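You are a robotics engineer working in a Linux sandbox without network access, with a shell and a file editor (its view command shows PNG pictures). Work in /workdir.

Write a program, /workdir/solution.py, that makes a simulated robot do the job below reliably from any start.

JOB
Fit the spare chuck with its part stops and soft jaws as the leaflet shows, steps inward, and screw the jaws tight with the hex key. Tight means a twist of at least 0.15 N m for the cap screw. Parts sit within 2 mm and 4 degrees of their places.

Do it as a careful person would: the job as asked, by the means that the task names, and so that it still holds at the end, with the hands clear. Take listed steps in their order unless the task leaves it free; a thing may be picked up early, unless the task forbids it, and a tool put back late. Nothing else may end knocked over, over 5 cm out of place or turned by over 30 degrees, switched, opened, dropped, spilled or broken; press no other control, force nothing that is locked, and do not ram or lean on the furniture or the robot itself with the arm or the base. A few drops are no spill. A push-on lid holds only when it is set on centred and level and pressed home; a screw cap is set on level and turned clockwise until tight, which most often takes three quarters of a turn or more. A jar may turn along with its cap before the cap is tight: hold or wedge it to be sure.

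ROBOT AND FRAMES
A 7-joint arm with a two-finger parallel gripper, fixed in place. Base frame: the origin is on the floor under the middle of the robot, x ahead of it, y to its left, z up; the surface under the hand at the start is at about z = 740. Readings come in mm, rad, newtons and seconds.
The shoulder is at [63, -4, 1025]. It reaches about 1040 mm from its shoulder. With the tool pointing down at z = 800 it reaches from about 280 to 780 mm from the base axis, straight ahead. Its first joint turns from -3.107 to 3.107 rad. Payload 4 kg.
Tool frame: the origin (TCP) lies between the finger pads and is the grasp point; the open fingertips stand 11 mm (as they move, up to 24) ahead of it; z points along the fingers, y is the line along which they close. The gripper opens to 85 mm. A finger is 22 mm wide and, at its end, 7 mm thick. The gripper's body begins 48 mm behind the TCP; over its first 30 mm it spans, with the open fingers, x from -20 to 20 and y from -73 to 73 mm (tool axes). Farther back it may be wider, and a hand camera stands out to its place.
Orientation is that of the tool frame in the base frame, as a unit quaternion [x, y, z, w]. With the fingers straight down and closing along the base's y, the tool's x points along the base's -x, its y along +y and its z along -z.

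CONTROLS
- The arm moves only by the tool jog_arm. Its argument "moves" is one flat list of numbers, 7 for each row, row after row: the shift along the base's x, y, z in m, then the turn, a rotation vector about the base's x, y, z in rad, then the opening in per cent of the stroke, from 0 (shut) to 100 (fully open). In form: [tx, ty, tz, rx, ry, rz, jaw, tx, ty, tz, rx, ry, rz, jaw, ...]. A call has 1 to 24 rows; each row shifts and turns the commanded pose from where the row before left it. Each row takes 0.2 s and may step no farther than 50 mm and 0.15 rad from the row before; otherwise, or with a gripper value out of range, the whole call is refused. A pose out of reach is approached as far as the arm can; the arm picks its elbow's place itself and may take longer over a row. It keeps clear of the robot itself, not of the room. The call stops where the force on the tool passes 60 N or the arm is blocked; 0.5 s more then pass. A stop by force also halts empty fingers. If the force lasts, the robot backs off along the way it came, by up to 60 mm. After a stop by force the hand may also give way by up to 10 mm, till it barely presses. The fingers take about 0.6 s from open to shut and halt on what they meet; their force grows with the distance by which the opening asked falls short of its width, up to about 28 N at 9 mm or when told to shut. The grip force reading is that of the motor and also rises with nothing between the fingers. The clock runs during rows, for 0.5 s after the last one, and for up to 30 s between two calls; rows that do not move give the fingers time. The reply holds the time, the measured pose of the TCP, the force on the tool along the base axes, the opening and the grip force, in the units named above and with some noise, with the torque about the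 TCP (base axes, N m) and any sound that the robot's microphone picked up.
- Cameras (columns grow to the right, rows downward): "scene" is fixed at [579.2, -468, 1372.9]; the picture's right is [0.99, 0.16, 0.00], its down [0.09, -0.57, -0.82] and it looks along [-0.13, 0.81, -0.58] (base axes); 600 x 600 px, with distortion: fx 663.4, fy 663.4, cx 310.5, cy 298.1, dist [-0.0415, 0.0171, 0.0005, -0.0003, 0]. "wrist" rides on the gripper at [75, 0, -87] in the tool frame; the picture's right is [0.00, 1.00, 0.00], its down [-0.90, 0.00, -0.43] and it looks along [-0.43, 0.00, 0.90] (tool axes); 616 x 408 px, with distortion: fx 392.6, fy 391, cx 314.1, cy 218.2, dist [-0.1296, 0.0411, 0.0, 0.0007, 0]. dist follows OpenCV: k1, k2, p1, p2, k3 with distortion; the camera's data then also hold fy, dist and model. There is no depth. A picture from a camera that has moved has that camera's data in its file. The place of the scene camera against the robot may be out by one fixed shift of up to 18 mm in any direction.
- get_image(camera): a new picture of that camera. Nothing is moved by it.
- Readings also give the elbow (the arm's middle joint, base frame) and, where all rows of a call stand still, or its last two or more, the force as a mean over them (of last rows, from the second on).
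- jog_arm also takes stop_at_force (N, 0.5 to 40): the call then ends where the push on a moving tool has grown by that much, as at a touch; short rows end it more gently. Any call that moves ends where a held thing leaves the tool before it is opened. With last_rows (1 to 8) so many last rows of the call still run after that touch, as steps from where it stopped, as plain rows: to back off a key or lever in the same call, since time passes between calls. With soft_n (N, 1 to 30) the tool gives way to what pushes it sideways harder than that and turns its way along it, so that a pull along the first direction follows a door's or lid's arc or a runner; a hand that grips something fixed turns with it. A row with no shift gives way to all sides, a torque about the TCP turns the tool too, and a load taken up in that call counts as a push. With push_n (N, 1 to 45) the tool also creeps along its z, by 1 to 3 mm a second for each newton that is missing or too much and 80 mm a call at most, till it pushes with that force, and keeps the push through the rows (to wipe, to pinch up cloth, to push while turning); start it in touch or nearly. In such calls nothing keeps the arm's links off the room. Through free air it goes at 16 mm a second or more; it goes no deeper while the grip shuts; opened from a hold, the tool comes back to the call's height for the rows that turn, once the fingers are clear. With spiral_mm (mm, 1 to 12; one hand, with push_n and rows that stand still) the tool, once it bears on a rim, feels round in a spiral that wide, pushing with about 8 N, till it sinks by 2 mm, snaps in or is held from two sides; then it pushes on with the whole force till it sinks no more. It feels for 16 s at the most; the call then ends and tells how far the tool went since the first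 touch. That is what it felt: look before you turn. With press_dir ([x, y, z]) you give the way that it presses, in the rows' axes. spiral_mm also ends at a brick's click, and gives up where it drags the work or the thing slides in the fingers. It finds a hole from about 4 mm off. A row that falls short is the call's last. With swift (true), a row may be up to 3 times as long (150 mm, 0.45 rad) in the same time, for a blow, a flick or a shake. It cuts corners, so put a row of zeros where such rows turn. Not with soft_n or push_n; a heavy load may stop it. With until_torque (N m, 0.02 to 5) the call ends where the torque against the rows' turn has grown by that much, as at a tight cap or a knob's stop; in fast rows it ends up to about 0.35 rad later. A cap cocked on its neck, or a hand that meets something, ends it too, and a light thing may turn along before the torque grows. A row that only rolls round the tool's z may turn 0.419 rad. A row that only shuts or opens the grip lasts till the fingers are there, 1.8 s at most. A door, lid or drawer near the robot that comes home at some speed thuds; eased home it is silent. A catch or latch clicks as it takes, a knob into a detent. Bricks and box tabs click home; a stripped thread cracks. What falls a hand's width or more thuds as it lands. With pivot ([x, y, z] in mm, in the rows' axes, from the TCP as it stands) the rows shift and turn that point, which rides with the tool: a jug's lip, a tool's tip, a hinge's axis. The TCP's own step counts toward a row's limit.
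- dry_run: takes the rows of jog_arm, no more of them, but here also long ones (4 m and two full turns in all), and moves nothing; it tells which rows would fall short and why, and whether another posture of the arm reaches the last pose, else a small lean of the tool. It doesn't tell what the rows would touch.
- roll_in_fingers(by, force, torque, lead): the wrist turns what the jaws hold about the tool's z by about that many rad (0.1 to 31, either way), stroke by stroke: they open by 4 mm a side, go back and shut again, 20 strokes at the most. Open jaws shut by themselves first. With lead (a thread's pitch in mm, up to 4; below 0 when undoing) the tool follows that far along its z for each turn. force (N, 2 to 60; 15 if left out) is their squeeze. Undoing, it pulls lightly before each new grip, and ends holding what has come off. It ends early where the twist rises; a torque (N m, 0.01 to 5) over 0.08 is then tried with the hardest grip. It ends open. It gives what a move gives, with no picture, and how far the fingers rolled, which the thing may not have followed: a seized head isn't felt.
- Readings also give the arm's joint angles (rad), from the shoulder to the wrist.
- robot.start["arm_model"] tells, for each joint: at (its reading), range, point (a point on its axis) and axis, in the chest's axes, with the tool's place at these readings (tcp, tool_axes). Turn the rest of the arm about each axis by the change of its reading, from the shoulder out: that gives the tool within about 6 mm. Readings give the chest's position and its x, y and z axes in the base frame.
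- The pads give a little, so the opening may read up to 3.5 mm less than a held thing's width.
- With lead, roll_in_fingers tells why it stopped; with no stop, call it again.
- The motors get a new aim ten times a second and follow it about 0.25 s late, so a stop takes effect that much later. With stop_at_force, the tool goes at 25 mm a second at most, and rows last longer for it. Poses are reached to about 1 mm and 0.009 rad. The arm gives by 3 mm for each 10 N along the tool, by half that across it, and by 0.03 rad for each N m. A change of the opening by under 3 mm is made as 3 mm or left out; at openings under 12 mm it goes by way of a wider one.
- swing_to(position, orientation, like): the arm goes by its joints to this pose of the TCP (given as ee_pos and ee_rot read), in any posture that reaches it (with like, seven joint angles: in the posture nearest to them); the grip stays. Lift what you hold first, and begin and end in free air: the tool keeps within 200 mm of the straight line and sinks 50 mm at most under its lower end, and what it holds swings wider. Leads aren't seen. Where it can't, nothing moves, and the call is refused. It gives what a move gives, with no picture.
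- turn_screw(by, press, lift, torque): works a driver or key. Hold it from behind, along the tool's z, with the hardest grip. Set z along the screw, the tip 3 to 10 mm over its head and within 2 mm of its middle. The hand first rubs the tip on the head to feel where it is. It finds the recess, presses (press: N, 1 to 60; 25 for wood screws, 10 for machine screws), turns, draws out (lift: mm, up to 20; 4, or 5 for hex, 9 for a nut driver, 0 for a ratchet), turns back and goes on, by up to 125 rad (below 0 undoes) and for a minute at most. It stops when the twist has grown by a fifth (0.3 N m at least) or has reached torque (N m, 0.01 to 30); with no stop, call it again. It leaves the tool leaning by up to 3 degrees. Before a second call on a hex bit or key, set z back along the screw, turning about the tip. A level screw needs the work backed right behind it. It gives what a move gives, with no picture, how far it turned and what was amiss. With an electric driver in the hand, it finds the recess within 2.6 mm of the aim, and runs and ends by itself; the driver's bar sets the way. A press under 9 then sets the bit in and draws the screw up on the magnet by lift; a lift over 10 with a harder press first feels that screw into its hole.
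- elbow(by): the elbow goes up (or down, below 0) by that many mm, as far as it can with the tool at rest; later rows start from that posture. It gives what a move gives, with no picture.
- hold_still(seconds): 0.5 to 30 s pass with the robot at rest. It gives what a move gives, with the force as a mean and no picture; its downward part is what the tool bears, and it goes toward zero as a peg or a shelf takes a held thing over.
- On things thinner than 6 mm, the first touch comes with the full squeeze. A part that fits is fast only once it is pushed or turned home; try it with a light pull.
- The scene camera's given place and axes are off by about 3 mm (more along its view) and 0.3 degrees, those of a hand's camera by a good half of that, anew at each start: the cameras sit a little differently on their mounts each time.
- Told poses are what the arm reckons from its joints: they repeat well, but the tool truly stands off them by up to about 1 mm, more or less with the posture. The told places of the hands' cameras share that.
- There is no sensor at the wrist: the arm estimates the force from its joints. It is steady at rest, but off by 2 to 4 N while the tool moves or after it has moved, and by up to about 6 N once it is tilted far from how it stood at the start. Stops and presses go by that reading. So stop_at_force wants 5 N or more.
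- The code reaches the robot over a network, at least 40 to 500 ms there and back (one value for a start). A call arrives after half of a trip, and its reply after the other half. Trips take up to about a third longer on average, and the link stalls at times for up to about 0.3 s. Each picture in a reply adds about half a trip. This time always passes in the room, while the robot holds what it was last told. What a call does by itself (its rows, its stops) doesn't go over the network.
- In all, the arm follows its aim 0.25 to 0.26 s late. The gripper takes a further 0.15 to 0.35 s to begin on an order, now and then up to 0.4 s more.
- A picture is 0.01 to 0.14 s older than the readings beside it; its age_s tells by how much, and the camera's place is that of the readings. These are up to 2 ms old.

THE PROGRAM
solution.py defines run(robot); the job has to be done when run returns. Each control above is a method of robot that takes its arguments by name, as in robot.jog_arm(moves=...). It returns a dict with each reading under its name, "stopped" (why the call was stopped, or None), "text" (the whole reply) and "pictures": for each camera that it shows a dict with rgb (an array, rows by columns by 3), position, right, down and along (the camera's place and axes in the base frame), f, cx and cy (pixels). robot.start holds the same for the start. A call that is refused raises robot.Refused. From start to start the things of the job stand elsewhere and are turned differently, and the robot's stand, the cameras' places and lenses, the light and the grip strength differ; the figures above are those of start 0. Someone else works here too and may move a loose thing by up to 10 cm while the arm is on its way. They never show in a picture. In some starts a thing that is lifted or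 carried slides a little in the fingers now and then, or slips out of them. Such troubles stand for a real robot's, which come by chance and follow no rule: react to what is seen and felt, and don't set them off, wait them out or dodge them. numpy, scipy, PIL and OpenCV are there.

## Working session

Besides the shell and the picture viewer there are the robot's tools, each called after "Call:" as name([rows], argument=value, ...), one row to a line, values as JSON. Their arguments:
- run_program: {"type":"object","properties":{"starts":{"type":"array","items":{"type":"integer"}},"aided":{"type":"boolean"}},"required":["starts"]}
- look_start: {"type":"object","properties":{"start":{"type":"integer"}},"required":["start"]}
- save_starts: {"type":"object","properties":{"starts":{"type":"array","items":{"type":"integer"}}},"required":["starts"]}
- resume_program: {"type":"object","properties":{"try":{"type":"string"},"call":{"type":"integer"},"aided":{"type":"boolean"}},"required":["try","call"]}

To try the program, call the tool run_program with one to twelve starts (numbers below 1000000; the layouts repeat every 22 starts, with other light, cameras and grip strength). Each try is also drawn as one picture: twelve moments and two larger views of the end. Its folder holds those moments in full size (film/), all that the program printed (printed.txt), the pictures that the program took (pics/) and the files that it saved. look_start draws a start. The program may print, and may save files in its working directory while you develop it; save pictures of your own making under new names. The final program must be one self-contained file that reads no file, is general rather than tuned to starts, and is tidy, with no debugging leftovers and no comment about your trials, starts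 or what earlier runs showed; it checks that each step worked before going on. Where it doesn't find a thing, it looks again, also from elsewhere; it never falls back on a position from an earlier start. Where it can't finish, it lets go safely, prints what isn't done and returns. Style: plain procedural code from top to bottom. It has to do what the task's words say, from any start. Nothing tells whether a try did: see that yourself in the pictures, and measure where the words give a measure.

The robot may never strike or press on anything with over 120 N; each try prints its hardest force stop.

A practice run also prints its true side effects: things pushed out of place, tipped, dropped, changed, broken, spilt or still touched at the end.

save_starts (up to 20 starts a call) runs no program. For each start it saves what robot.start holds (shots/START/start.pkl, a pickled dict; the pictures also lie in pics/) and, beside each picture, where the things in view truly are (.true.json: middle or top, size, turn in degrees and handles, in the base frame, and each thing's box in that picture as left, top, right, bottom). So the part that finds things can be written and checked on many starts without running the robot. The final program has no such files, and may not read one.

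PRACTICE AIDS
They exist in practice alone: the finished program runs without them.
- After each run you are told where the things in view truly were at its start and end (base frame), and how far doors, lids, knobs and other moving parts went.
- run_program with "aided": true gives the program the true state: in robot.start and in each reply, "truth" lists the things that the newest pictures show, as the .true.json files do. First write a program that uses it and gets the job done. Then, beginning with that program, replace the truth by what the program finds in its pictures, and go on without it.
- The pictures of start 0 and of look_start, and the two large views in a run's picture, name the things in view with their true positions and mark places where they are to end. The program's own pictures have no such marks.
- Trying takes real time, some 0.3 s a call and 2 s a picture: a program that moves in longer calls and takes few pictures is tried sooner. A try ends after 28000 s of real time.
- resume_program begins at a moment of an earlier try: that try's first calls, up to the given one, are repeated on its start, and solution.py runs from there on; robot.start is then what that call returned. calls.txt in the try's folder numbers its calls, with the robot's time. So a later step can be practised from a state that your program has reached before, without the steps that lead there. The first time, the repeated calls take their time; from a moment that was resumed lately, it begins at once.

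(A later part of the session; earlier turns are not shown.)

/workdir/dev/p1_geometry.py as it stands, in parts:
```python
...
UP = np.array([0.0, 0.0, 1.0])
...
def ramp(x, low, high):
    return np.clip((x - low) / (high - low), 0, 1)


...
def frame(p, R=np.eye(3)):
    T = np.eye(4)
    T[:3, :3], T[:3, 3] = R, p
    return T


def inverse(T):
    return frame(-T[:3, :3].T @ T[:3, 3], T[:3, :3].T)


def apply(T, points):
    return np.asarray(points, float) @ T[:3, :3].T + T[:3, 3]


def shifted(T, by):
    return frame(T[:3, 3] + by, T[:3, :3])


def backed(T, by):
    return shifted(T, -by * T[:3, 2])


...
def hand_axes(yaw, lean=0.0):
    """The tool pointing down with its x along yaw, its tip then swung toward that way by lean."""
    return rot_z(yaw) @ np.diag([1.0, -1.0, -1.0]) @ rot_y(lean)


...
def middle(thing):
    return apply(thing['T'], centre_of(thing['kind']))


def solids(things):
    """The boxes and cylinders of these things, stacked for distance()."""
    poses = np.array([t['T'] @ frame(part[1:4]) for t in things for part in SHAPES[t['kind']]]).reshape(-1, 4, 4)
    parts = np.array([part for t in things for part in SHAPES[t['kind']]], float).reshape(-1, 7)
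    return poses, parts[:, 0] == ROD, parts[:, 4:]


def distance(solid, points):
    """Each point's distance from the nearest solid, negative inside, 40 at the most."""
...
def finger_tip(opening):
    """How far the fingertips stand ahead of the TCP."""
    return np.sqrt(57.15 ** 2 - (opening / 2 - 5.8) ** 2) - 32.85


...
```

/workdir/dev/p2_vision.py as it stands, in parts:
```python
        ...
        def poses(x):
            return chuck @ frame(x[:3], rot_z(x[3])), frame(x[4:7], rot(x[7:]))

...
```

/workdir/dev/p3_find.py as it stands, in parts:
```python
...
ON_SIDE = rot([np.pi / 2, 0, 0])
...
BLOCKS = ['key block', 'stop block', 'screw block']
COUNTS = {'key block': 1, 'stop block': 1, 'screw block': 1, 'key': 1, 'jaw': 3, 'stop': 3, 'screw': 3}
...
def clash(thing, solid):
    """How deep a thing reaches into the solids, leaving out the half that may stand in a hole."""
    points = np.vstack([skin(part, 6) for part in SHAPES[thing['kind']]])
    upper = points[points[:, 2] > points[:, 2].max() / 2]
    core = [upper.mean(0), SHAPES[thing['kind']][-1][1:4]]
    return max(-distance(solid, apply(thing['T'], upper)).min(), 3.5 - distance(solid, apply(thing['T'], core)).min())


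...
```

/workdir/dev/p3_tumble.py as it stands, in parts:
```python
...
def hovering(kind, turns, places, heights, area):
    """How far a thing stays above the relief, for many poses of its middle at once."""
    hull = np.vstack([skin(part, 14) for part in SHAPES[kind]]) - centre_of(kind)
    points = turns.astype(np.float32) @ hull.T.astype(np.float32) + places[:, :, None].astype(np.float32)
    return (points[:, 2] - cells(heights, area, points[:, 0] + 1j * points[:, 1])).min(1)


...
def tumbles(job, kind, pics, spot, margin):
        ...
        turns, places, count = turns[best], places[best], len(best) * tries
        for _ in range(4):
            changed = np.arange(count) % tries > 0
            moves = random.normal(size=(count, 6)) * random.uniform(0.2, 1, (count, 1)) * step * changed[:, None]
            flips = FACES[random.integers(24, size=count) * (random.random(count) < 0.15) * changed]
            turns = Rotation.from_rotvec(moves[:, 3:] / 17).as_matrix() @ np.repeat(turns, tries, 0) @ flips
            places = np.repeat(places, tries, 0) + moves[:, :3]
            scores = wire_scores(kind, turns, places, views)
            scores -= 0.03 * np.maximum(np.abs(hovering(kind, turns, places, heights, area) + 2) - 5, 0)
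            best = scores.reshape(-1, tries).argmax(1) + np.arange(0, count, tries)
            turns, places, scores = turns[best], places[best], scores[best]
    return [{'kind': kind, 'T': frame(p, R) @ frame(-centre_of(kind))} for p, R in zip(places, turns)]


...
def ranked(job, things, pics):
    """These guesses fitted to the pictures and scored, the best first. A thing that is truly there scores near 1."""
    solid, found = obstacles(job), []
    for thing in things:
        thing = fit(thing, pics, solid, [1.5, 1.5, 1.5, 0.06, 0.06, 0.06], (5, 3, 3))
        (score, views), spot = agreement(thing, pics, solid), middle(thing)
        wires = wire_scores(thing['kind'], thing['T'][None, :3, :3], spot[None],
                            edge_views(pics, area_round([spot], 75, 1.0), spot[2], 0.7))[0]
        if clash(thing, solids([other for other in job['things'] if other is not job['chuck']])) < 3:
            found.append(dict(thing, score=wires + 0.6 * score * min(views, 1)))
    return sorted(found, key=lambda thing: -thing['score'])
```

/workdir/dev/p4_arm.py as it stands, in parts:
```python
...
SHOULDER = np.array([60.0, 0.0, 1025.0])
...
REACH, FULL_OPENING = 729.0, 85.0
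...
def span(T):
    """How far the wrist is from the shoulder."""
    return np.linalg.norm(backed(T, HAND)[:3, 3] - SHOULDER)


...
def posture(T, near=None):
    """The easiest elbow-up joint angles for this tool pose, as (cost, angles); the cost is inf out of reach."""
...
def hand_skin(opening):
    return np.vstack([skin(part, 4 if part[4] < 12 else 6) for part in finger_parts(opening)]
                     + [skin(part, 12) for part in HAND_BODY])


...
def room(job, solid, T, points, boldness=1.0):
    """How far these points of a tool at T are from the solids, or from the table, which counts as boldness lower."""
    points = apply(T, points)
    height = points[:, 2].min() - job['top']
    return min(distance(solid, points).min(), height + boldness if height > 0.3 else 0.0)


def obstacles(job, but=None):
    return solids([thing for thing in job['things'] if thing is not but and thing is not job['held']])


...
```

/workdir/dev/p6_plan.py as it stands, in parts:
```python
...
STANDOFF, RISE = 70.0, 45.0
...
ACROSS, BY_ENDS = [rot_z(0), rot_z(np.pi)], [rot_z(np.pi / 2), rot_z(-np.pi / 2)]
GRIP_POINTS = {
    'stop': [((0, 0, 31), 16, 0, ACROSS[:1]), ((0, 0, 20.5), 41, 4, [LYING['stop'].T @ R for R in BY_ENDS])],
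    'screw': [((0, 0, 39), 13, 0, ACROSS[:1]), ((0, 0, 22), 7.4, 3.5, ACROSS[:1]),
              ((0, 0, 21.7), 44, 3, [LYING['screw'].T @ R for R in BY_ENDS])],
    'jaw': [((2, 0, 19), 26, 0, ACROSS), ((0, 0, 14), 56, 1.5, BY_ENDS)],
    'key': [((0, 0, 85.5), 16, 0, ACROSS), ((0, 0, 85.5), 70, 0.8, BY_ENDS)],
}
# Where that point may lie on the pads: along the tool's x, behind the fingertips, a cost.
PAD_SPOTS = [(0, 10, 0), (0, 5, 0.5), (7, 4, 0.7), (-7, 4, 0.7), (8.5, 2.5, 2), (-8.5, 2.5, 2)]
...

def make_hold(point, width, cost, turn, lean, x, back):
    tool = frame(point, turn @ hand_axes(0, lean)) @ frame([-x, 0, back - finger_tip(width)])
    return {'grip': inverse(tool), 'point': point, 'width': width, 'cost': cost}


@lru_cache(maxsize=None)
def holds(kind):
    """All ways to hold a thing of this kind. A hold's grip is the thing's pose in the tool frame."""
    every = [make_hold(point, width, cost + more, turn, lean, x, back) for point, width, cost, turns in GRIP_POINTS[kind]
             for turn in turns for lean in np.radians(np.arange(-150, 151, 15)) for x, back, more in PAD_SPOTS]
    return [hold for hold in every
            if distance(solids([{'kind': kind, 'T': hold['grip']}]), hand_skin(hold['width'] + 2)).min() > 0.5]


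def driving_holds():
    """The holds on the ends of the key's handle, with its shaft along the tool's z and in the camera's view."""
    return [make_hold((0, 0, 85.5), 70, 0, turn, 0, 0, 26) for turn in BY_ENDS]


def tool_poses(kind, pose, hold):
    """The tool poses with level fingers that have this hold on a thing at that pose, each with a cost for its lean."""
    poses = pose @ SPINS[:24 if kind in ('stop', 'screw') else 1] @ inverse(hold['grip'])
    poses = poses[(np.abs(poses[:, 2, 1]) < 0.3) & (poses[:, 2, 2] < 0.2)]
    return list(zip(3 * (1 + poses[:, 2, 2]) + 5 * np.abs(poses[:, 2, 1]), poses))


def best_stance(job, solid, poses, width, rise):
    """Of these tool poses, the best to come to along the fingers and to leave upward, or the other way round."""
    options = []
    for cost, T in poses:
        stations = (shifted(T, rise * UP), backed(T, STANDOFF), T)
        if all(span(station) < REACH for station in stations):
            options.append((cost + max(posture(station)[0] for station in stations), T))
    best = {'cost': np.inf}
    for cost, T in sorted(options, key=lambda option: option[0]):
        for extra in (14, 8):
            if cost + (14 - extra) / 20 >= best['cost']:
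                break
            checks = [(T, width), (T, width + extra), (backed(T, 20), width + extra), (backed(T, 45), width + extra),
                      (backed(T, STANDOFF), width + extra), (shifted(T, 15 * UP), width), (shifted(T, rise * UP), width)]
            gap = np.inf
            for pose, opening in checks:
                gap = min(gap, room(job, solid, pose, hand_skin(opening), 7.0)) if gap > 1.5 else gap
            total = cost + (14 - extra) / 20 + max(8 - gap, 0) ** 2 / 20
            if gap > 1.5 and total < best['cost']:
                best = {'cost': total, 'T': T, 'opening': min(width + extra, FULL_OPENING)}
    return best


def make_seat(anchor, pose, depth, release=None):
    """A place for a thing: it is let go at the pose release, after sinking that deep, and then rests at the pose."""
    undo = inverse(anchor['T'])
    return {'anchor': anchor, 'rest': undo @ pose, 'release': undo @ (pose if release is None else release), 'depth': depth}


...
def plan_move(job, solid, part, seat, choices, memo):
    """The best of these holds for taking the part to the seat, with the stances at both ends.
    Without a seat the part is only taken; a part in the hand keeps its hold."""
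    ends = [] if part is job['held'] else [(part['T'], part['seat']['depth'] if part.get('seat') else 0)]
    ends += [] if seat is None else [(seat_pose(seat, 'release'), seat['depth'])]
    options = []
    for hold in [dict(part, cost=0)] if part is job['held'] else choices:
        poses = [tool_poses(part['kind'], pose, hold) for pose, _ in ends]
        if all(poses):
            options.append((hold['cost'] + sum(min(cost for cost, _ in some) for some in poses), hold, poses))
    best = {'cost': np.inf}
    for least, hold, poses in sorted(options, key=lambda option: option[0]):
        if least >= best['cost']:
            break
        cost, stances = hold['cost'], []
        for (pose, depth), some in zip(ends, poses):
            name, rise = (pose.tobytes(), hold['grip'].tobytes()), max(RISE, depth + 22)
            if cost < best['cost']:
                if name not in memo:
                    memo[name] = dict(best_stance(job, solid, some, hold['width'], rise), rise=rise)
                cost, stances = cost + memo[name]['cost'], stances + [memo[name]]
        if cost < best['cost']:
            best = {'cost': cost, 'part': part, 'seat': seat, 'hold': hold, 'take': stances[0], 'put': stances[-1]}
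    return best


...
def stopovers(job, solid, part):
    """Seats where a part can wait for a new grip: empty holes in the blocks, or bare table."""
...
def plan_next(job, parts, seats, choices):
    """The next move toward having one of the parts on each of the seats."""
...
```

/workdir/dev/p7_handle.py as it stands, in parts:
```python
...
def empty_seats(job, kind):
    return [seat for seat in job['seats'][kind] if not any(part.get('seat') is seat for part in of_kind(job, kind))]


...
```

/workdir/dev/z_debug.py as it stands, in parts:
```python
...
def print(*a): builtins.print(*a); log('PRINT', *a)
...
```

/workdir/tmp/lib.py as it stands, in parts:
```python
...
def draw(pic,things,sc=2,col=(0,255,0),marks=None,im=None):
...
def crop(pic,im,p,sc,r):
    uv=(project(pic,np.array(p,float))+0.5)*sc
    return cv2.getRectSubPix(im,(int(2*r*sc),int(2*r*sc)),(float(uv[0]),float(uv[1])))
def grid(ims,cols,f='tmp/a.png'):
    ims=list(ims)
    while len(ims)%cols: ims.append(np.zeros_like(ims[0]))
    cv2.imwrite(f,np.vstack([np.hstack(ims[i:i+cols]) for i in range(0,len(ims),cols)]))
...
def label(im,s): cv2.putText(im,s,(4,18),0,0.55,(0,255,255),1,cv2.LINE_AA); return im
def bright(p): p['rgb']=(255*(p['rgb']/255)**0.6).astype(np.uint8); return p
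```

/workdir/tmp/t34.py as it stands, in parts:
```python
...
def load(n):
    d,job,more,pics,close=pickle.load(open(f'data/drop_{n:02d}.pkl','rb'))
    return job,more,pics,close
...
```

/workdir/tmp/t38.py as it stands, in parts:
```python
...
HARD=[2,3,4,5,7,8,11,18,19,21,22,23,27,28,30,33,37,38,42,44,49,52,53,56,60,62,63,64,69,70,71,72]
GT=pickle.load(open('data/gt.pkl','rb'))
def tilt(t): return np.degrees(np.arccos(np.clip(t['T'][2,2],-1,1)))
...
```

View /workdir/tmp/a.png

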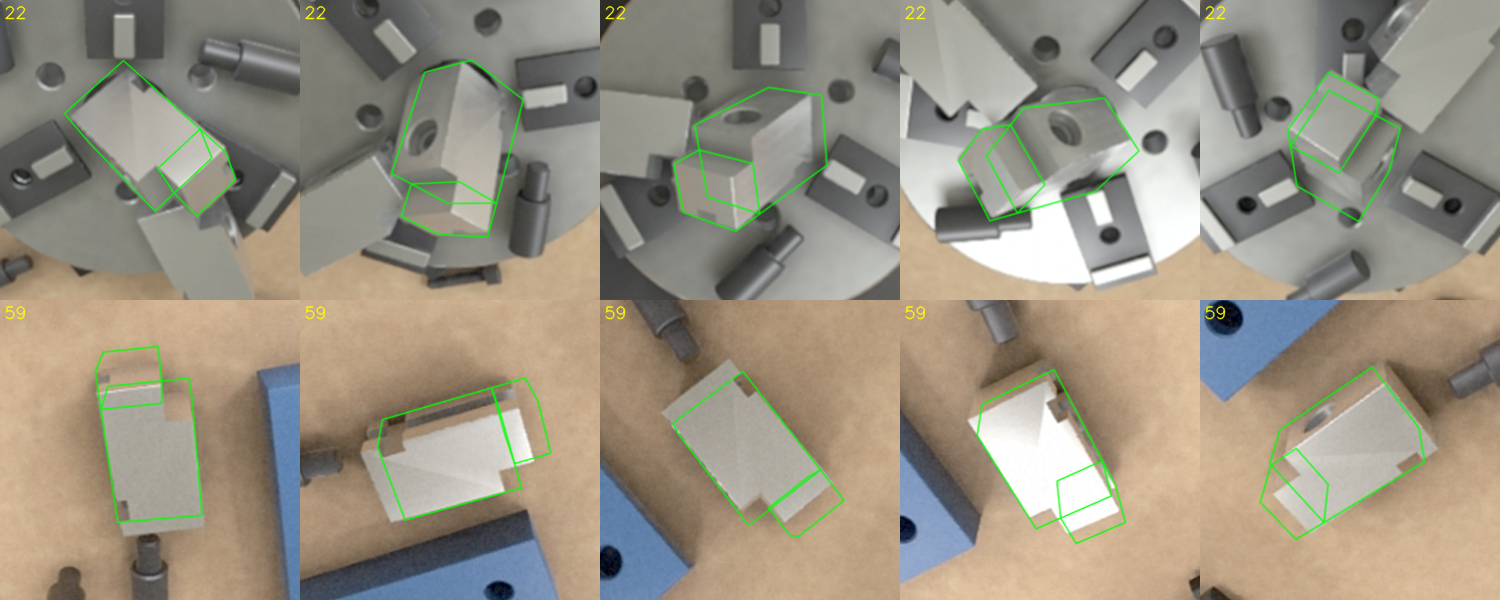

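```bash
cd /workdir; python - <<'E'
s=open('dev/p3_find.py').read()
s=s.replace("3.5 - distance(solid, apply(thing['T'], core))","5 - distance(solid, apply(thing['T'], core))")
open('dev/p3_find.py','w').write(s)
s=open('dev/p3_tumble.py').read()
s=s.replace("if other is not job['chuck']])) < 3:","if other is not job['chuck']])) < 4.5:")
s=s.replace("scores -= 0.03 * np.maximum(np.abs(hovering(kind, turns, places, heights, area) + 2) - 5, 0)","scores -= 0.15 * ramp(np.abs(hovering(kind, turns, places, heights, area) + 2), 5, 15)")
open('dev/p3_tumble.py','w').write(s)
s=open('dev/p6_plan.py').read()
a=s.index("def make_hold("); b=s.index("def driving_holds")
s=s[:a]+'''def make_hold(point, width, cost, turn, lean, x, back):
    tool = frame(point, turn @ hand_axes(0, lean)) @ frame([-x, 0, back - finger_tip(width)])
    return {'grip': inverse(tool), 'point': point, 'width': width, 'cost': cost, 'tight': False}


def holds_at(kind, points):
    """All ways to hold a thing of this kind at these points. A hold's grip is the thing's pose in the tool frame."""
    every = [make_hold(point, width, cost + more, turn, lean, x, back) for point, width, cost, turns in points
             for turn in turns for lean in np.radians(np.arange(-165, 181, 15)) for x, back, more in PAD_SPOTS]
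    return [hold for hold in every
            if distance(solids([{'kind': kind, 'T': hold['grip']}]), hand_skin(hold['width'] + 2)).min() > 0.5]


@lru_cache(maxsize=None)
def holds(kind):
    return holds_at(kind, GRIP_POINTS[kind])


@lru_cache(maxsize=None)
def tight_holds(kind):
    """The holds for a tight spot: at more points, and with less room and more slant allowed."""
    return [dict(hold, tight=True) for hold in holds(kind) + holds_at(kind, SPARE_POINTS[kind])]


'''+s[b:]
s=s.replace('''# Where that point may lie''','''SPARE_POINTS = {
    'stop': [((0, 0, 19), 16, 0.5, ACROSS[:1]), ((0, 0, 36), 16, 0.5, ACROSS[:1]), ((0, 0, 5), 10, 1.5, ACROSS[:1])],
    'screw': [((0, 0, z), 7.4, cost, ACROSS[:1]) for z, cost in ((5, 2), (13, 1), (22, 0), (29, 0))],
    'jaw': [((x, 0, z), 26, 1.5, ACROSS) for x, z in ((-18, 11), (18, 9), (18, 21), (0, 9))]
           + [((x, y, 15), 30, 1, [ON_SIDE @ R for R in ACROSS]) for x in (-4, 18) for y in (-4, 4)],
    'key': [((x, 0, 85.5), 16, 1, ACROSS) for x in (-24, 24)] + [((0, 0, z), 6.5, 2.5, ACROSS + BY_ENDS) for z in (40, 60)]
           + [((x, 0, 85.5), 19, 1.5, [ON_SIDE @ R for R in ACROSS]) for x in (-24, 24)],
}
# Where that point may lie''')
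s=s.replace("poses = poses[(np.abs(poses[:, 2, 1]) < 0.3) & (poses[:, 2, 2] < 0.2)]","poses = poses[(np.abs(poses[:, 2, 1]) < (0.65 if hold['tight'] else 0.3)) & (poses[:, 2, 2] < 0.2)]")
a=s.index("def best_stance("); b=s.index("def make_seat")
s=s[:a]+'''def best_stance(job, solid, poses, hold, rise):
    """Of these tool poses, the best to come to along the fingers and to leave upward, or the other way round."""
    width, least, best = hold['width'], 0.5 if hold['tight'] else 1.5, {'cost': np.inf}
    options = []
    for cost, T in poses:
        stations = (shifted(T, rise * UP), backed(T, STANDOFF), T)
        if all(span(station) < REACH for station in stations) and room(job, solid, T, hand_skin(width)[::7], 7.0) > least:
            options.append((cost + max(posture(station)[0] for station in stations), T))
    for cost, T in sorted(options, key=lambda option: option[0]):
        for extra in (14, 8, 5) if hold['tight'] else (14, 8):
            if cost + 5 / extra >= best['cost']:
                break
            checks = [(T, width), (T, width + extra), (backed(T, 20), width + extra), (backed(T, 45), width + extra),
                      (backed(T, STANDOFF), width + extra), (shifted(T, 15 * UP), width), (shifted(T, rise * UP), width)]
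            gap = np.inf
            for pose, opening in checks:
                gap = min(gap, room(job, solid, pose, hand_skin(opening), 7.0)) if gap > least else gap
            total = cost + 5 / extra + max(8 - gap, 0) ** 2 / 20
            if gap > least and total < best['cost']:
                best = {'cost': total, 'T': T, 'opening': min(width + extra, FULL_OPENING)}
    return best


'''.replace("5 / extra","7 / extra - 0.5")+s[b:]
s=s.replace("best_stance(job, solid, some, hold['width'], rise)","best_stance(job, solid, some, hold, rise)")
s=s.replace("for hold in [dict(part, cost=0)] if","for hold in [dict(part, cost=0, tight=True)] if")
open('dev/p6_plan.py','w').write(s)
E
cat > tmp/t40.py <<'E'
__name__='x'; exec(open('/workdir/tmp/t38.py').read())
part=int(sys.argv[1])
for n in (list(map(int,sys.argv[2:])) or sorted(GT)[part::2]):
    if n in (67,): continue
    d,job,more,pics,close=pickle.load(open(f'data/drop_{n:02d}.pkl','rb')); kind=more['kind']; th=GT[n][0]; th['seat']=None
    job['things']=[t for t in job['things'] if t['kind'] not in COUNTS or t['kind'] in BLOCKS or clash(th,solids([t]))<4.5]+[th]; del pics,close
    t0=time.time(); 
    try:
        m=plan_next(job,[th],empty_seats(job,kind) if kind!='key' else [None],holds(kind) if kind!='key' else driving_holds())
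        s='%.1f->%s'%(m['cost'],m['seat']['anchor']['kind'] if m['seat'] else 'hand')
    except RuntimeError: s='none'
    t1=time.time()
    m=plan_move(job,obstacles(job,th),th,None,tight_holds(kind),{})
    print(n,kind,'H' if n in HARD else '','tilt %.0f'%tilt(th),'normal',s,'%.0fs'%(t1-t0),'| tight',('%.1f w%s hc%s op%s'%(m['cost'],m['hold']['width'],m['hold']['cost'],m['take']['opening']) if m['cost']<99 else 'NONE'),'%.0fs'%(time.time()-t1),flush=True)
E
export OMP_NUM_THREADS=1; timeout 560 python tmp/t40.py 0 > tmp/o1.txt & timeout 560 python tmp/t40.py 1 > tmp/o2.txt; wait; sort -n tmp/o1.txt tmp/o2.txt | tr -d "'"
```

```text
1 screw  tilt 84 normal 4.4->chuck 0s | tight 2.7 w13 hc2 op27 0s
2 screw H tilt 93 normal 5.8->chuck 0s | tight 2.8 w13 hc0.7 op27 1s
3 jaw H tilt 173 normal 35.0->table 3s | tight 1.8 w26 hc1.5 op40 0s
4 screw H tilt 0 normal 0.6->chuck 1s | tight 0.6 w13 hc0.5 op27 1s
5 jaw H tilt 90 normal 4.0->chuck 0s | tight 1.0 w30 hc1 op44 0s
6 jaw  tilt 1 normal 0.5->chuck 0s | tight 0.1 w26 hc0 op40 0s
7 stop H tilt 0 normal 0.7->chuck 1s | tight 0.7 w16 hc0.7 op30 1s
8 jaw H tilt 89 normal 6.3->chuck 1s | tight 1.4 w30 hc1 op44 0s
9 jaw  tilt 89 normal none 0s | tight 2.6 w56 hc2.2 op70 0s
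10 key  tilt 93 normal none 1s | tight 2.2 w19 hc2.0 op33 0s
11 stop H tilt 0 normal 0.4->chuck 1s | tight 0.0 w16 hc0 op30 0s
12 screw  tilt 84 normal 3.5->chuck 0s | tight 1.2 w13 hc0.7 op27 0s
13 stop  tilt 89 normal none 0s | tight 6.9 w41 hc4.7 op55 2s
14 screw  tilt 85 normal 8.5->chuck 3s | tight 2.8 w7.4 hc2 op21.4 0s
15 screw  tilt 84 normal 3.0->chuck 0s | tight 0.6 w13 hc0.5 op27 0s
16 jaw  tilt 91 normal 4.6->chuck 0s | tight 1.1 w30 hc1 op44 0s
17 stop  tilt 90 normal none 0s | tight 1.1 w16 hc0.7 op30 0s
18 jaw H tilt 82 normal 6.2->chuck 1s | tight 1.8 w30 hc1 op44 0s
19 stop H tilt 1 normal 0.4->chuck 1s | tight 0.0 w16 hc0 op30 0s
20 key  tilt 89 normal none 1s | tight 2.1 w19 hc2.0 op33 0s
21 stop H tilt 90 normal 8.3->chuck 1s | tight 2.3 w16 hc0.7 op30 1s
22 jaw H tilt 66 normal none 0s | tight 3.9 w30 hc1.5 op44 0s
23 jaw H tilt 2 normal 0.5->chuck 0s | tight 0.4 w26 hc0 op40 0s
24 screw  tilt 84 normal 4.0->chuck 0s | tight 1.1 w13 hc0.7 op27 0s
25 screw  tilt 84 normal 3.3->chuck 0s | tight 1.1 w13 hc0.7 op27 0s
26 screw  tilt 85 normal 5.6->chuck 0s | tight 2.9 w13 hc2 op27 0s
27 jaw H tilt 90 normal none 1s | tight 1.4 w30 hc1 op44 0s
28 jaw H tilt 11 normal 0.1->chuck 0s | tight 0.0 w26 hc0 op40 0s
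29 stop  tilt 90 normal 5.5->chuck 1s | tight 1.0 w16 hc0.5 op30 0s
30 stop H tilt 90 normal none 0s | tight NONE 2s
31 jaw  tilt 1 normal 1.8->chuck 0s | tight 1.6 w26 hc0 op31 0s
32 key  tilt 90 normal none 1s | tight 2.8 w19 hc2.2 op33 0s
33 screw H tilt 84 normal 4.8->chuck 1s | tight 2.6 w13 hc0.7 op27 1s
34 stop  tilt 90 normal 5.7->chuck 0s | tight 0.5 w16 hc0.5 op30 0s
35 screw  tilt 84 normal 3.7->chuck 0s | tight 1.3 w13 hc0.7 op27 0s
36 screw  tilt 84 normal 2.4->chuck 0s | tight 0.9 w13 hc0.7 op27 0s
37 screw H tilt 28 normal none 1s | tight 4.8 w13 hc0.7 op27 2s
38 screw H tilt 105 normal 5.5->chuck 2s | tight 0.7 w13 hc0.5 op27 0s
39 screw  tilt 85 normal none 2s | tight NONE 2s
41 screw  tilt 84 normal 3.9->table 4s | tight 1.2 w7.4 hc0.7 op21.4 0s
42 screw H tilt 3 normal 0.0->chuck 0s | tight 0.0 w13 hc0 op27 0s
43 screw  tilt 84 normal 3.2->chuck 1s | tight 0.9 w13 hc0.7 op27 0s
44 key H tilt 0 normal 0.8->screw block 2s | tight 0.4 w16 hc0 op30 0s
45 jaw  tilt 1 normal 0.1->chuck 0s | tight 0.0 w26 hc0 op40 0s
46 jaw  tilt 179 normal none 1s | tight 1.7 w26 hc1.5 op40 0s
47 stop  tilt 90 normal 3.4->chuck 1s | tight 0.6 w16 hc0.5 op30 0s
48 screw  tilt 84 normal 5.1->chuck 0s | tight 2.5 w13 hc2 op27 1s
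49 jaw H tilt 1 normal 0.3->chuck 0s | tight 0.2 w26 hc0 op40 0s
50 stop  tilt 91 normal 5.2->chuck 1s | tight 0.6 w16 hc0.5 op30 0s
51 screw  tilt 84 normal 3.1->chuck 0s | tight 0.8 w13 hc0.7 op27 0s
52 screw H tilt 0 normal 0.0->chuck 0s | tight 0.0 w13 hc0 op27 0s
53 stop H tilt 90 normal 8.6->chuck 1s | tight 3.1 w16 hc0.7 op21 1s
54 key  tilt 90 normal none 1s | tight 2.3 w19 hc2.2 op33 0s
55 screw  tilt 84 normal 5.5->table 3s | tight 2.9 w13 hc2 op27 0s
56 key H tilt 0 normal 0.0->hand 0s | tight 0.0 w16 hc0 op30 0s
57 screw  tilt 84 normal 5.1->chuck 1s | tight 2.1 w13 hc0.7 op18 0s
58 screw  tilt 85 normal 4.1->chuck 1s | tight 0.9 w13 hc0.7 op27 0s
59 jaw  tilt 87 normal none 0s | tight 1.7 w30 hc1 op38 0s
60 screw H tilt 0 normal 0.0->chuck 0s | tight 0.0 w13 hc0 op27 0s
61 stop  tilt 89 normal none 0s | tight 6.5 w41 hc4.7 op55 2s
62 jaw H tilt 8 normal 0.4->chuck 0s | tight 0.3 w26 hc0 op40 0s
63 screw H tilt 81 normal 5.9->chuck 1s | tight 4.1 w13 hc0.7 op27 2s
64 stop H tilt 92 normal 7.8->chuck 1s | tight 3.5 w16 hc1.2 op30 1s
65 stop  tilt 90 normal 6.0->chuck 0s | tight 0.8 w16 hc0.5 op30 0s
66 screw  tilt 85 normal 3.1->chuck 0s | tight 0.8 w13 hc0.7 op27 0s
68 jaw  tilt 90 normal 5.5->chuck 0s | tight 2.4 w56 hc2.0 op70 0s
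69 key H tilt 85 normal none 1s | tight 2.5 w19 hc2.0 op33 0s
70 screw H tilt 58 normal none 1s | tight 6.7 w13 hc2 op18 1s
71 screw H tilt 46 normal 3.0->chuck 2s | tight 1.5 w7.4 hc0.7 op21.4 1s
72 screw H tilt 63 normal 9.2->chuck 3s | tight 3.5 w7.4 hc1.7 op15.4 1s
```

```bash
cd /workdir; cat > tmp/t41.py <<'E'
__name__='x'; exec(open('/workdir/tmp/t38.py').read())
def case(n):
    d,job,more,pics,close=pickle.load(open(f'data/drop_{n:02d}.pkl','rb')); kind=more['kind']; th=GT[n][0]; th['seat']=None
    job['things']=[t for t in job['things'] if t['kind'] not in COUNTS or t['kind'] in BLOCKS or clash(th,solids([t]))<4.5]+[th]
    job['random']=np.random.default_rng(0)
    return job,th,pics,close
E
cat > tmp/t42.py <<'E'
exec(open('/workdir/tmp/t41.py').read())
ims=[]
for n in (30,39,17,20):
    job,th,pics,close=case(n)
    print(n,middle(th),np.linalg.norm((middle(th)-SHOULDER)[:2]),job['chuck']['T'][:3,3])
    for p in close[1:4:2]: ims.append(label(crop(p,draw(bright(p),job['things'][:-1],1.5),middle(th),1.5,140),str(n)))
grid(ims,4)
solid=obstacles(job,th)
for h in holds('key'):
    P=tool_poses('key',th['T'],h)
    if P and h['width']==70 and h['cost']==0.8+0.5: print(h['cost'],P[0][0].round(1),best_stance(job,solid,P,h,45)['cost'],room(job,solid,P[0][1],hand_skin(70),7),posture(P[0][1])[0])
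print(len(stopovers(job,solid,th)),[t['kind'] for t in job['things']])
E
python tmp/t42.py
```

```text
30 [505.87 226.61 760.21] 500.1518271666668 [459.43 149.58 801.08]
39 [399.25 602.5  743.59] 691.4418118689969 [360.36 501.54 800.82]
17 [475.78 496.73 746.89] 647.7799995980744 [430.28 360.68 800.51]
20 [626.54 364.78 746.76] 673.8193712025395 [430.28 360.68 800.51]
1.3 3.0 inf -28.2190665763797 inf
1.3 2.2 inf -26.12294436237817 inf
1.3 1.5 inf -23.756336260819978 1.1972906423758605
1.3 0.9 inf -15.964974096258139 0.272820690841304
1.3 0.4 inf -10.96986681006436 0.0
1.3 0.1 inf -6.554052841223836 0.0
1.3 0.0 inf -3.0184626142354816 0.0
1.3 0.1 inf -1.5612415294561828 0.0
1.3 0.5 inf -3.339345911949387 0.17928265536111213
1.3 0.9 inf -13.529342940852203 1.0792321441533794
1.3 1.6 inf -18.309930478282237 inf
1.3 2.3 inf -20.9584684780887 inf
1.3 3.1 inf -21.763218942245906 inf
1.3 2.3 inf -22.88822787440584 inf
1.3 1.6 inf -22.501458861707057 inf
1.3 0.9 inf -15.98240960084031 1.0792321441533794
1.3 0.5 inf -13.106157565575 0.17928265536111213
1.3 0.1 inf -1.5612415294562396 0.0
1.3 0.0 inf -3.0184626142354816 0.0
1.3 0.1 inf -6.554052841223836 0.0
1.3 0.4 inf -10.969866810064488 0.0
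1.3 0.9 inf -15.964974096258139 0.27282069084130856
1.3 1.5 inf -21.19896639305619 1.1972906423758605
1.3 2.2 inf -26.12294436237817 inf
1.3 3.0 inf -28.219066576379753 inf
1.3 3.1 inf -19.860175245069556 inf
48 ['chuck', 'master jaw', 'master jaw', 'master jaw', 'leaflet', 'screw block', 'stop block', 'key block', 'jaw', 'jaw', 'stop', 'screw', 'screw', 'screw', 'wall', 'key']
```

View /workdir/tmp/a.png

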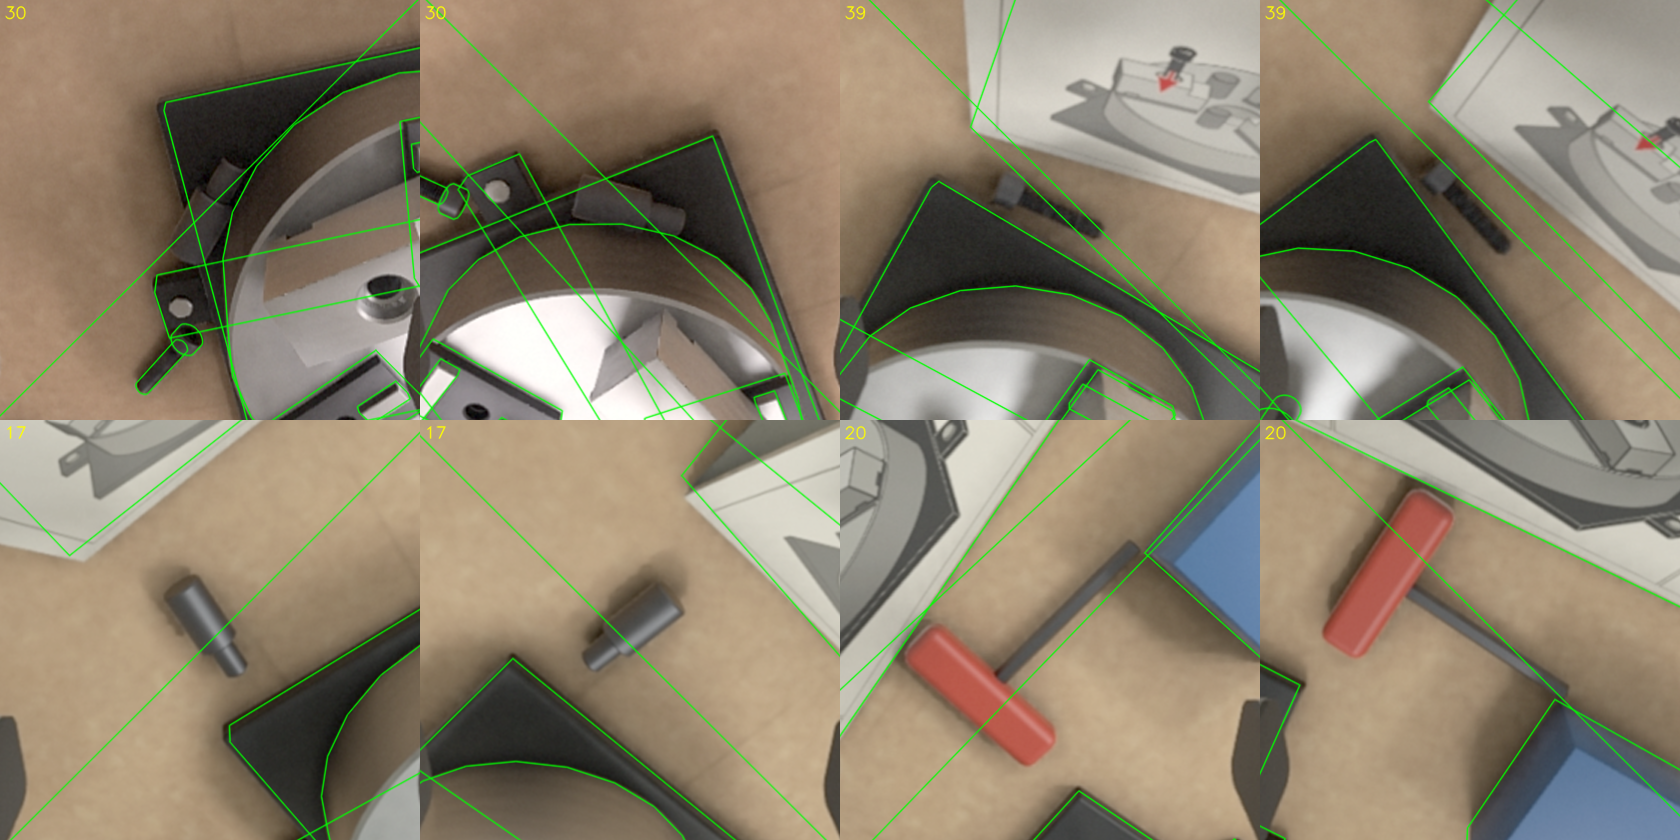

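```bash
cd /workdir; for f in runs/025_start*/log.txt runs/026_start*/log.txt; do grep -A1 "^  grip " $f | grep -v "^--" | paste - - | awk -v f=$f '{ if ($2>1) print substr(f,6,11), $0}' ; done | sed -e 's/  */ /g; s/score [0-9.]* //' | cut -c1-215 | awk '{k=$1 $0; print}' | grep -v "025_start1/ " | head -60; grep -h "^  grip " runs/025_start*/log.txt | wc -l
```

```text
025_start0/ grip 10 [ 0.08 0.04 -0.02] -1.0 tip [-0.15 -0.2 0.06] [0.27 0.54] 0.6	 jaw mid [609.77 326.91 867.27] yaw 45.3 tilt 0.8 TRUE [610.0, 327.0, 867.0] yaw 45.0 tilt 0 z [852.0, 882.0]
025_start0/ grip 10 [-0.43 0.47 -0. ] 1.6 tip [-0.01 -0.47 0.06] [0.18 0.67] 0.53	 jaw mid [521.8 303.16 867.36] yaw 165.2 tilt 1.3 TRUE [522.0, 304.0, 867.0] yaw 165.0 tilt 0 z [852.0, 882.0]
025_start0/ grip 10 [0.15 0.37 0.83] -0.0 tip [-0.38 -0.24 -0.83] [0.29 0.79] 0.6	 screw mid [585.53 239.03 883.59] yaw -75.2 tilt 0.4 TRUE [586.0, 240.0, 883.0] yaw -89.0 tilt 2 z [862.0, 905.0]
025_start0/ grip 3 [-0.47 0.07 5.66] -0.9 tip [-0.03 -1.86 -5.65] [0.51 0.63] 0.7	 key mid [715.9 15.48 832.99] yaw 89.8 tilt 2.8 TRUE [716.0, 15.0, 833.0] yaw -90.0 tilt 3 z [784.0, 882.0]
025_start15 grip 10 [-0.24 -0.26 0.66] 0.9 tip [-0.18 -0.21 -0.63] [0.4 0.67] 0.52	 jaw mid [345.25 583.1 866.6 ] yaw -30.1 tilt 0.9 TRUE [346.0, 583.0, 867.0] yaw -30.0 tilt 0 z [852.0, 882.0]
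025_start15 grip 2 [0.25 0.08 5.06] -0.1 tip [-0.06 -0.05 -5.06] [0.27 0.78] 0.86	 key mid [298.35 659.65 909.18] yaw 128.9 tilt 1.7 TRUE [299.0, 660.0, 910.0] yaw 129.0 tilt 2 z [861.0, 958.0]
025_start15 grip 2 [-0.11 0.04 6.96] 0.2 tip [-0.14 -0.19 -6.97] [0.28 0.79] 0.86	 key mid [298.64 659.65 904.89] yaw 134.3 tilt 1.8 TRUE [300.0, 660.0, 906.0] yaw 134.0 tilt 2 z [857.0, 954.0]
025_start15 grip 2 [-0.6 0.2 6.42] -0.5 tip [ 0.72 1.11 -6.4 ] [0.3 0.8] 0.85	 key mid [298.5 660.34 904.38] yaw 134.1 tilt 2.4 TRUE [299.0, 660.0, 905.0] yaw 134.0 tilt 2 z [857.0, 953.0]
025_start15 grip 2 [ 0.11 -0.17 6.65] -0.2 tip [ 0.1 0.14 -6.64] [0.33 0.77] 0.78	 key mid [254.92 584.11 907.79] yaw 130.4 tilt 0.4 TRUE [256.0, 584.0, 908.0] yaw 130.0 tilt 0 z [861.0, 956.0]
025_start2/ grip 10 [-0.36 -0.05 0.96] 0.4 tip [-0.22 -0.01 -0.94] [0.28 0.66] 0.37	 jaw mid [ 380.99 -444.64 865.76] yaw -165.2 tilt 0.3 TRUE [381.0, -444.0, 867.0] yaw -165.0 tilt 0 z [852.0, 882.0]
025_start3/ grip 10 [-0.45 0.01 2.77] 1.6 tip [ 0. 0.07 -2.71] [0.24 0.67] 0.66	 jaw mid [373.66 381.27 864.17] yaw -74.8 tilt 1.9 TRUE [374.0, 382.0, 865.0] yaw -75.0 tilt 1 z [849.0, 881.0]
025_start3/ grip 10 [ 0.03 0.01 -0.29] -0.5 tip [-0.1 -0.11 0.31] [0.61 0.54] 0.64	 jaw mid [396.93 468.87 866.98] yaw 44.9 tilt 0.6 TRUE [397.0, 469.0, 866.0] yaw 45.0 tilt 0 z [851.0, 881.0]
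025_start3/ grip 2 [-0.15 -0.07 5.5 ] 0.1 tip [-0.08 -0.01 -5.5 ] [0.4 0.79] 0.82	 key mid [310.09 445.35 908.67] yaw -55.0 tilt 0.3 TRUE [311.0, 446.0, 909.0] yaw 125.0 tilt 0 z [861.0, 957.0]
025_start3/ grip 2 [0.41 0.26 6.56] 0.1 tip [-0.68 0.27 -6.56] [0.28 0.78] 0.79	 key mid [373.15 381.69 900.87] yaw -65.5 tilt 0.6 TRUE [374.0, 382.0, 902.0] yaw 114.0 tilt 0 z [854.0, 949.0]
025_start6/ grip 10 [-0.2 0. -0.34] -0.3 tip [ 0. -0.35 0.34] [0.47 0.41] 0.57	 stop mid [625.4 -0.96 853.18] yaw 89.9 tilt 0.4 TRUE [626.0, -2.0, 853.0] yaw -78.0 tilt 0 z [832.0, 873.0]
025_start6/ grip 10 [-0.43 -0.15 1.1 ] 0.3 tip [-0.01 0.38 -1.09] [0.54 0.66] 0.68	 jaw mid [634.59 45.52 865.46] yaw 119.7 tilt 0.3 TRUE [635.0, 45.0, 867.0] yaw 120.0 tilt 0 z [852.0, 882.0]
025_start6/ grip 10 [-0.23 0.18 1.64] 0.2 tip [ 0.07 -0.23 -1.63] [0.18 0.66] 0.46	 jaw mid [634.11 -45.62 865.91] yaw -120.2 tilt 0.3 TRUE [634.0, -45.0, 868.0] yaw -120.0 tilt 0 z [852.0, 883.0]
025_start6/ grip 10 [-0.09 0.19 1.24] -0.0 tip [ 0.18 -0.04 -1.24] [0.57 0.76] 0.66	 screw mid [712.42 -0.37 883.43] yaw 104.8 tilt 0.2 TRUE [712.0, -1.0, 884.0] yaw 90.0 tilt 1 z [863.0, 906.0]
026_start27 grip 10 [-0.06 -0.06 -0.04] 0.3 tip [0.07 0.07 0.05] [0.63 0.41] 0.66	 stop mid [627.67 170.14 853.11] yaw 30.0 tilt 0.3 TRUE [627.0, 170.0, 853.0] yaw 67.0 tilt 0 z [833.0, 874.0]
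026_start32 grip 10 [-0.5 -0.17 1.37] 0.9 tip [-0.13 -0.23 -1.34] [0.41 0.68] 0.62	 jaw mid [374.34 450.42 865.67] yaw -74.9 tilt 0.6 TRUE [375.0, 451.0, 867.0] yaw -75.0 tilt 0 z [852.0, 882.0]
026_start32 grip 10 [ 0.09 -0.08 1.36] -0.6 tip [-0.02 -0.09 -1.36] [0.49 0.55] 0.7	 jaw mid [397.48 537.6 865.75] yaw 45.1 tilt 0.7 TRUE [398.0, 538.0, 867.0] yaw 45.0 tilt 0 z [852.0, 882.0]
026_start32 grip 10 [-0.23 -0.02 -0.04] 1.1 tip [ 0.07 -0.05 0.05] [0.38 0.78] 0.45	 jaw mid [310.24 515.21 866.97] yaw 165.3 tilt 1.1 TRUE [311.0, 518.0, 867.0] yaw 162.0 tilt 1 z [852.0, 882.0]
026_start32 grip 10 [-0.16 0.12 0.02] 0.3 tip [-0.12 0.11 -0.02] [0.48 0.78] 0.49	 jaw mid [310.93 515.65 825.53] yaw 164.9 tilt 0.1 TRUE [312.0, 519.0, 826.0] yaw 162.0 tilt 1 z [810.0, 841.0]
026_start33 grip 10 [-0.75 0.35 1.94] -0.0 tip [ 0.76 0.37 -1.94] [0.42 0.67] 0.7	 jaw mid [712.93 200.68 865.87] yaw 0.1 tilt 0.2 TRUE [712.0, 201.0, 867.0] yaw 0.0 tilt 0 z [852.0, 883.0]
026_start36 grip 10 [-0.25 0.03 -0.27] -0.3 tip [-0.33 -0.27 0.27] [0.47 0.42] 0.63	 stop mid [677.96 -30.6 853.6 ] yaw 29.8 tilt 0.5 TRUE [678.0, -31.0, 853.0] yaw 43.0 tilt 0 z [833.0, 874.0]
026_start36 grip 10 [-0.1 -0.08 -0.94] -0.4 tip [-0.24 0.07 0.96] [0.18 0.53] 0.66	 jaw mid [712.42 -0.33 867.79] yaw 0.3 tilt 0.4 TRUE [712.0, 0.0, 867.0] yaw 0.0 tilt 0 z [852.0, 882.0]
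026_start36 grip 10 [-0.45 0.21 0.83] 0.8 tip [ 0.08 -0.25 -0.8 ] [0.5 0.66] 0.63	 jaw mid [633.44 -46.04 865.83] yaw -120.2 tilt 1.0 TRUE [633.0, -46.0, 867.0] yaw -120.0 tilt 0 z [852.0, 882.0]
026_start39 grip 10 [-0.18 0.23 -0.4 ] -0.1 tip [ 0.23 -0.32 0.41] [0.47 0.42] 0.65	 stop mid [466.41 421.75 853.53] yaw 74.7 tilt 0.5 TRUE [466.0, 422.0, 853.0] yaw 8.0 tilt 0 z [833.0, 874.0]
026_start39 grip 10 [-0.33 -0.02 2.2 ] 1.8 tip [ 0.19 0.19 -2.26] [0.4 0.52] 0.59	 jaw mid [468.41 467.46 864.16] yaw 44.7 tilt 1.8 TRUE [468.0, 468.0, 866.0] yaw 45.0 tilt 0 z [851.0, 881.0]
195
```

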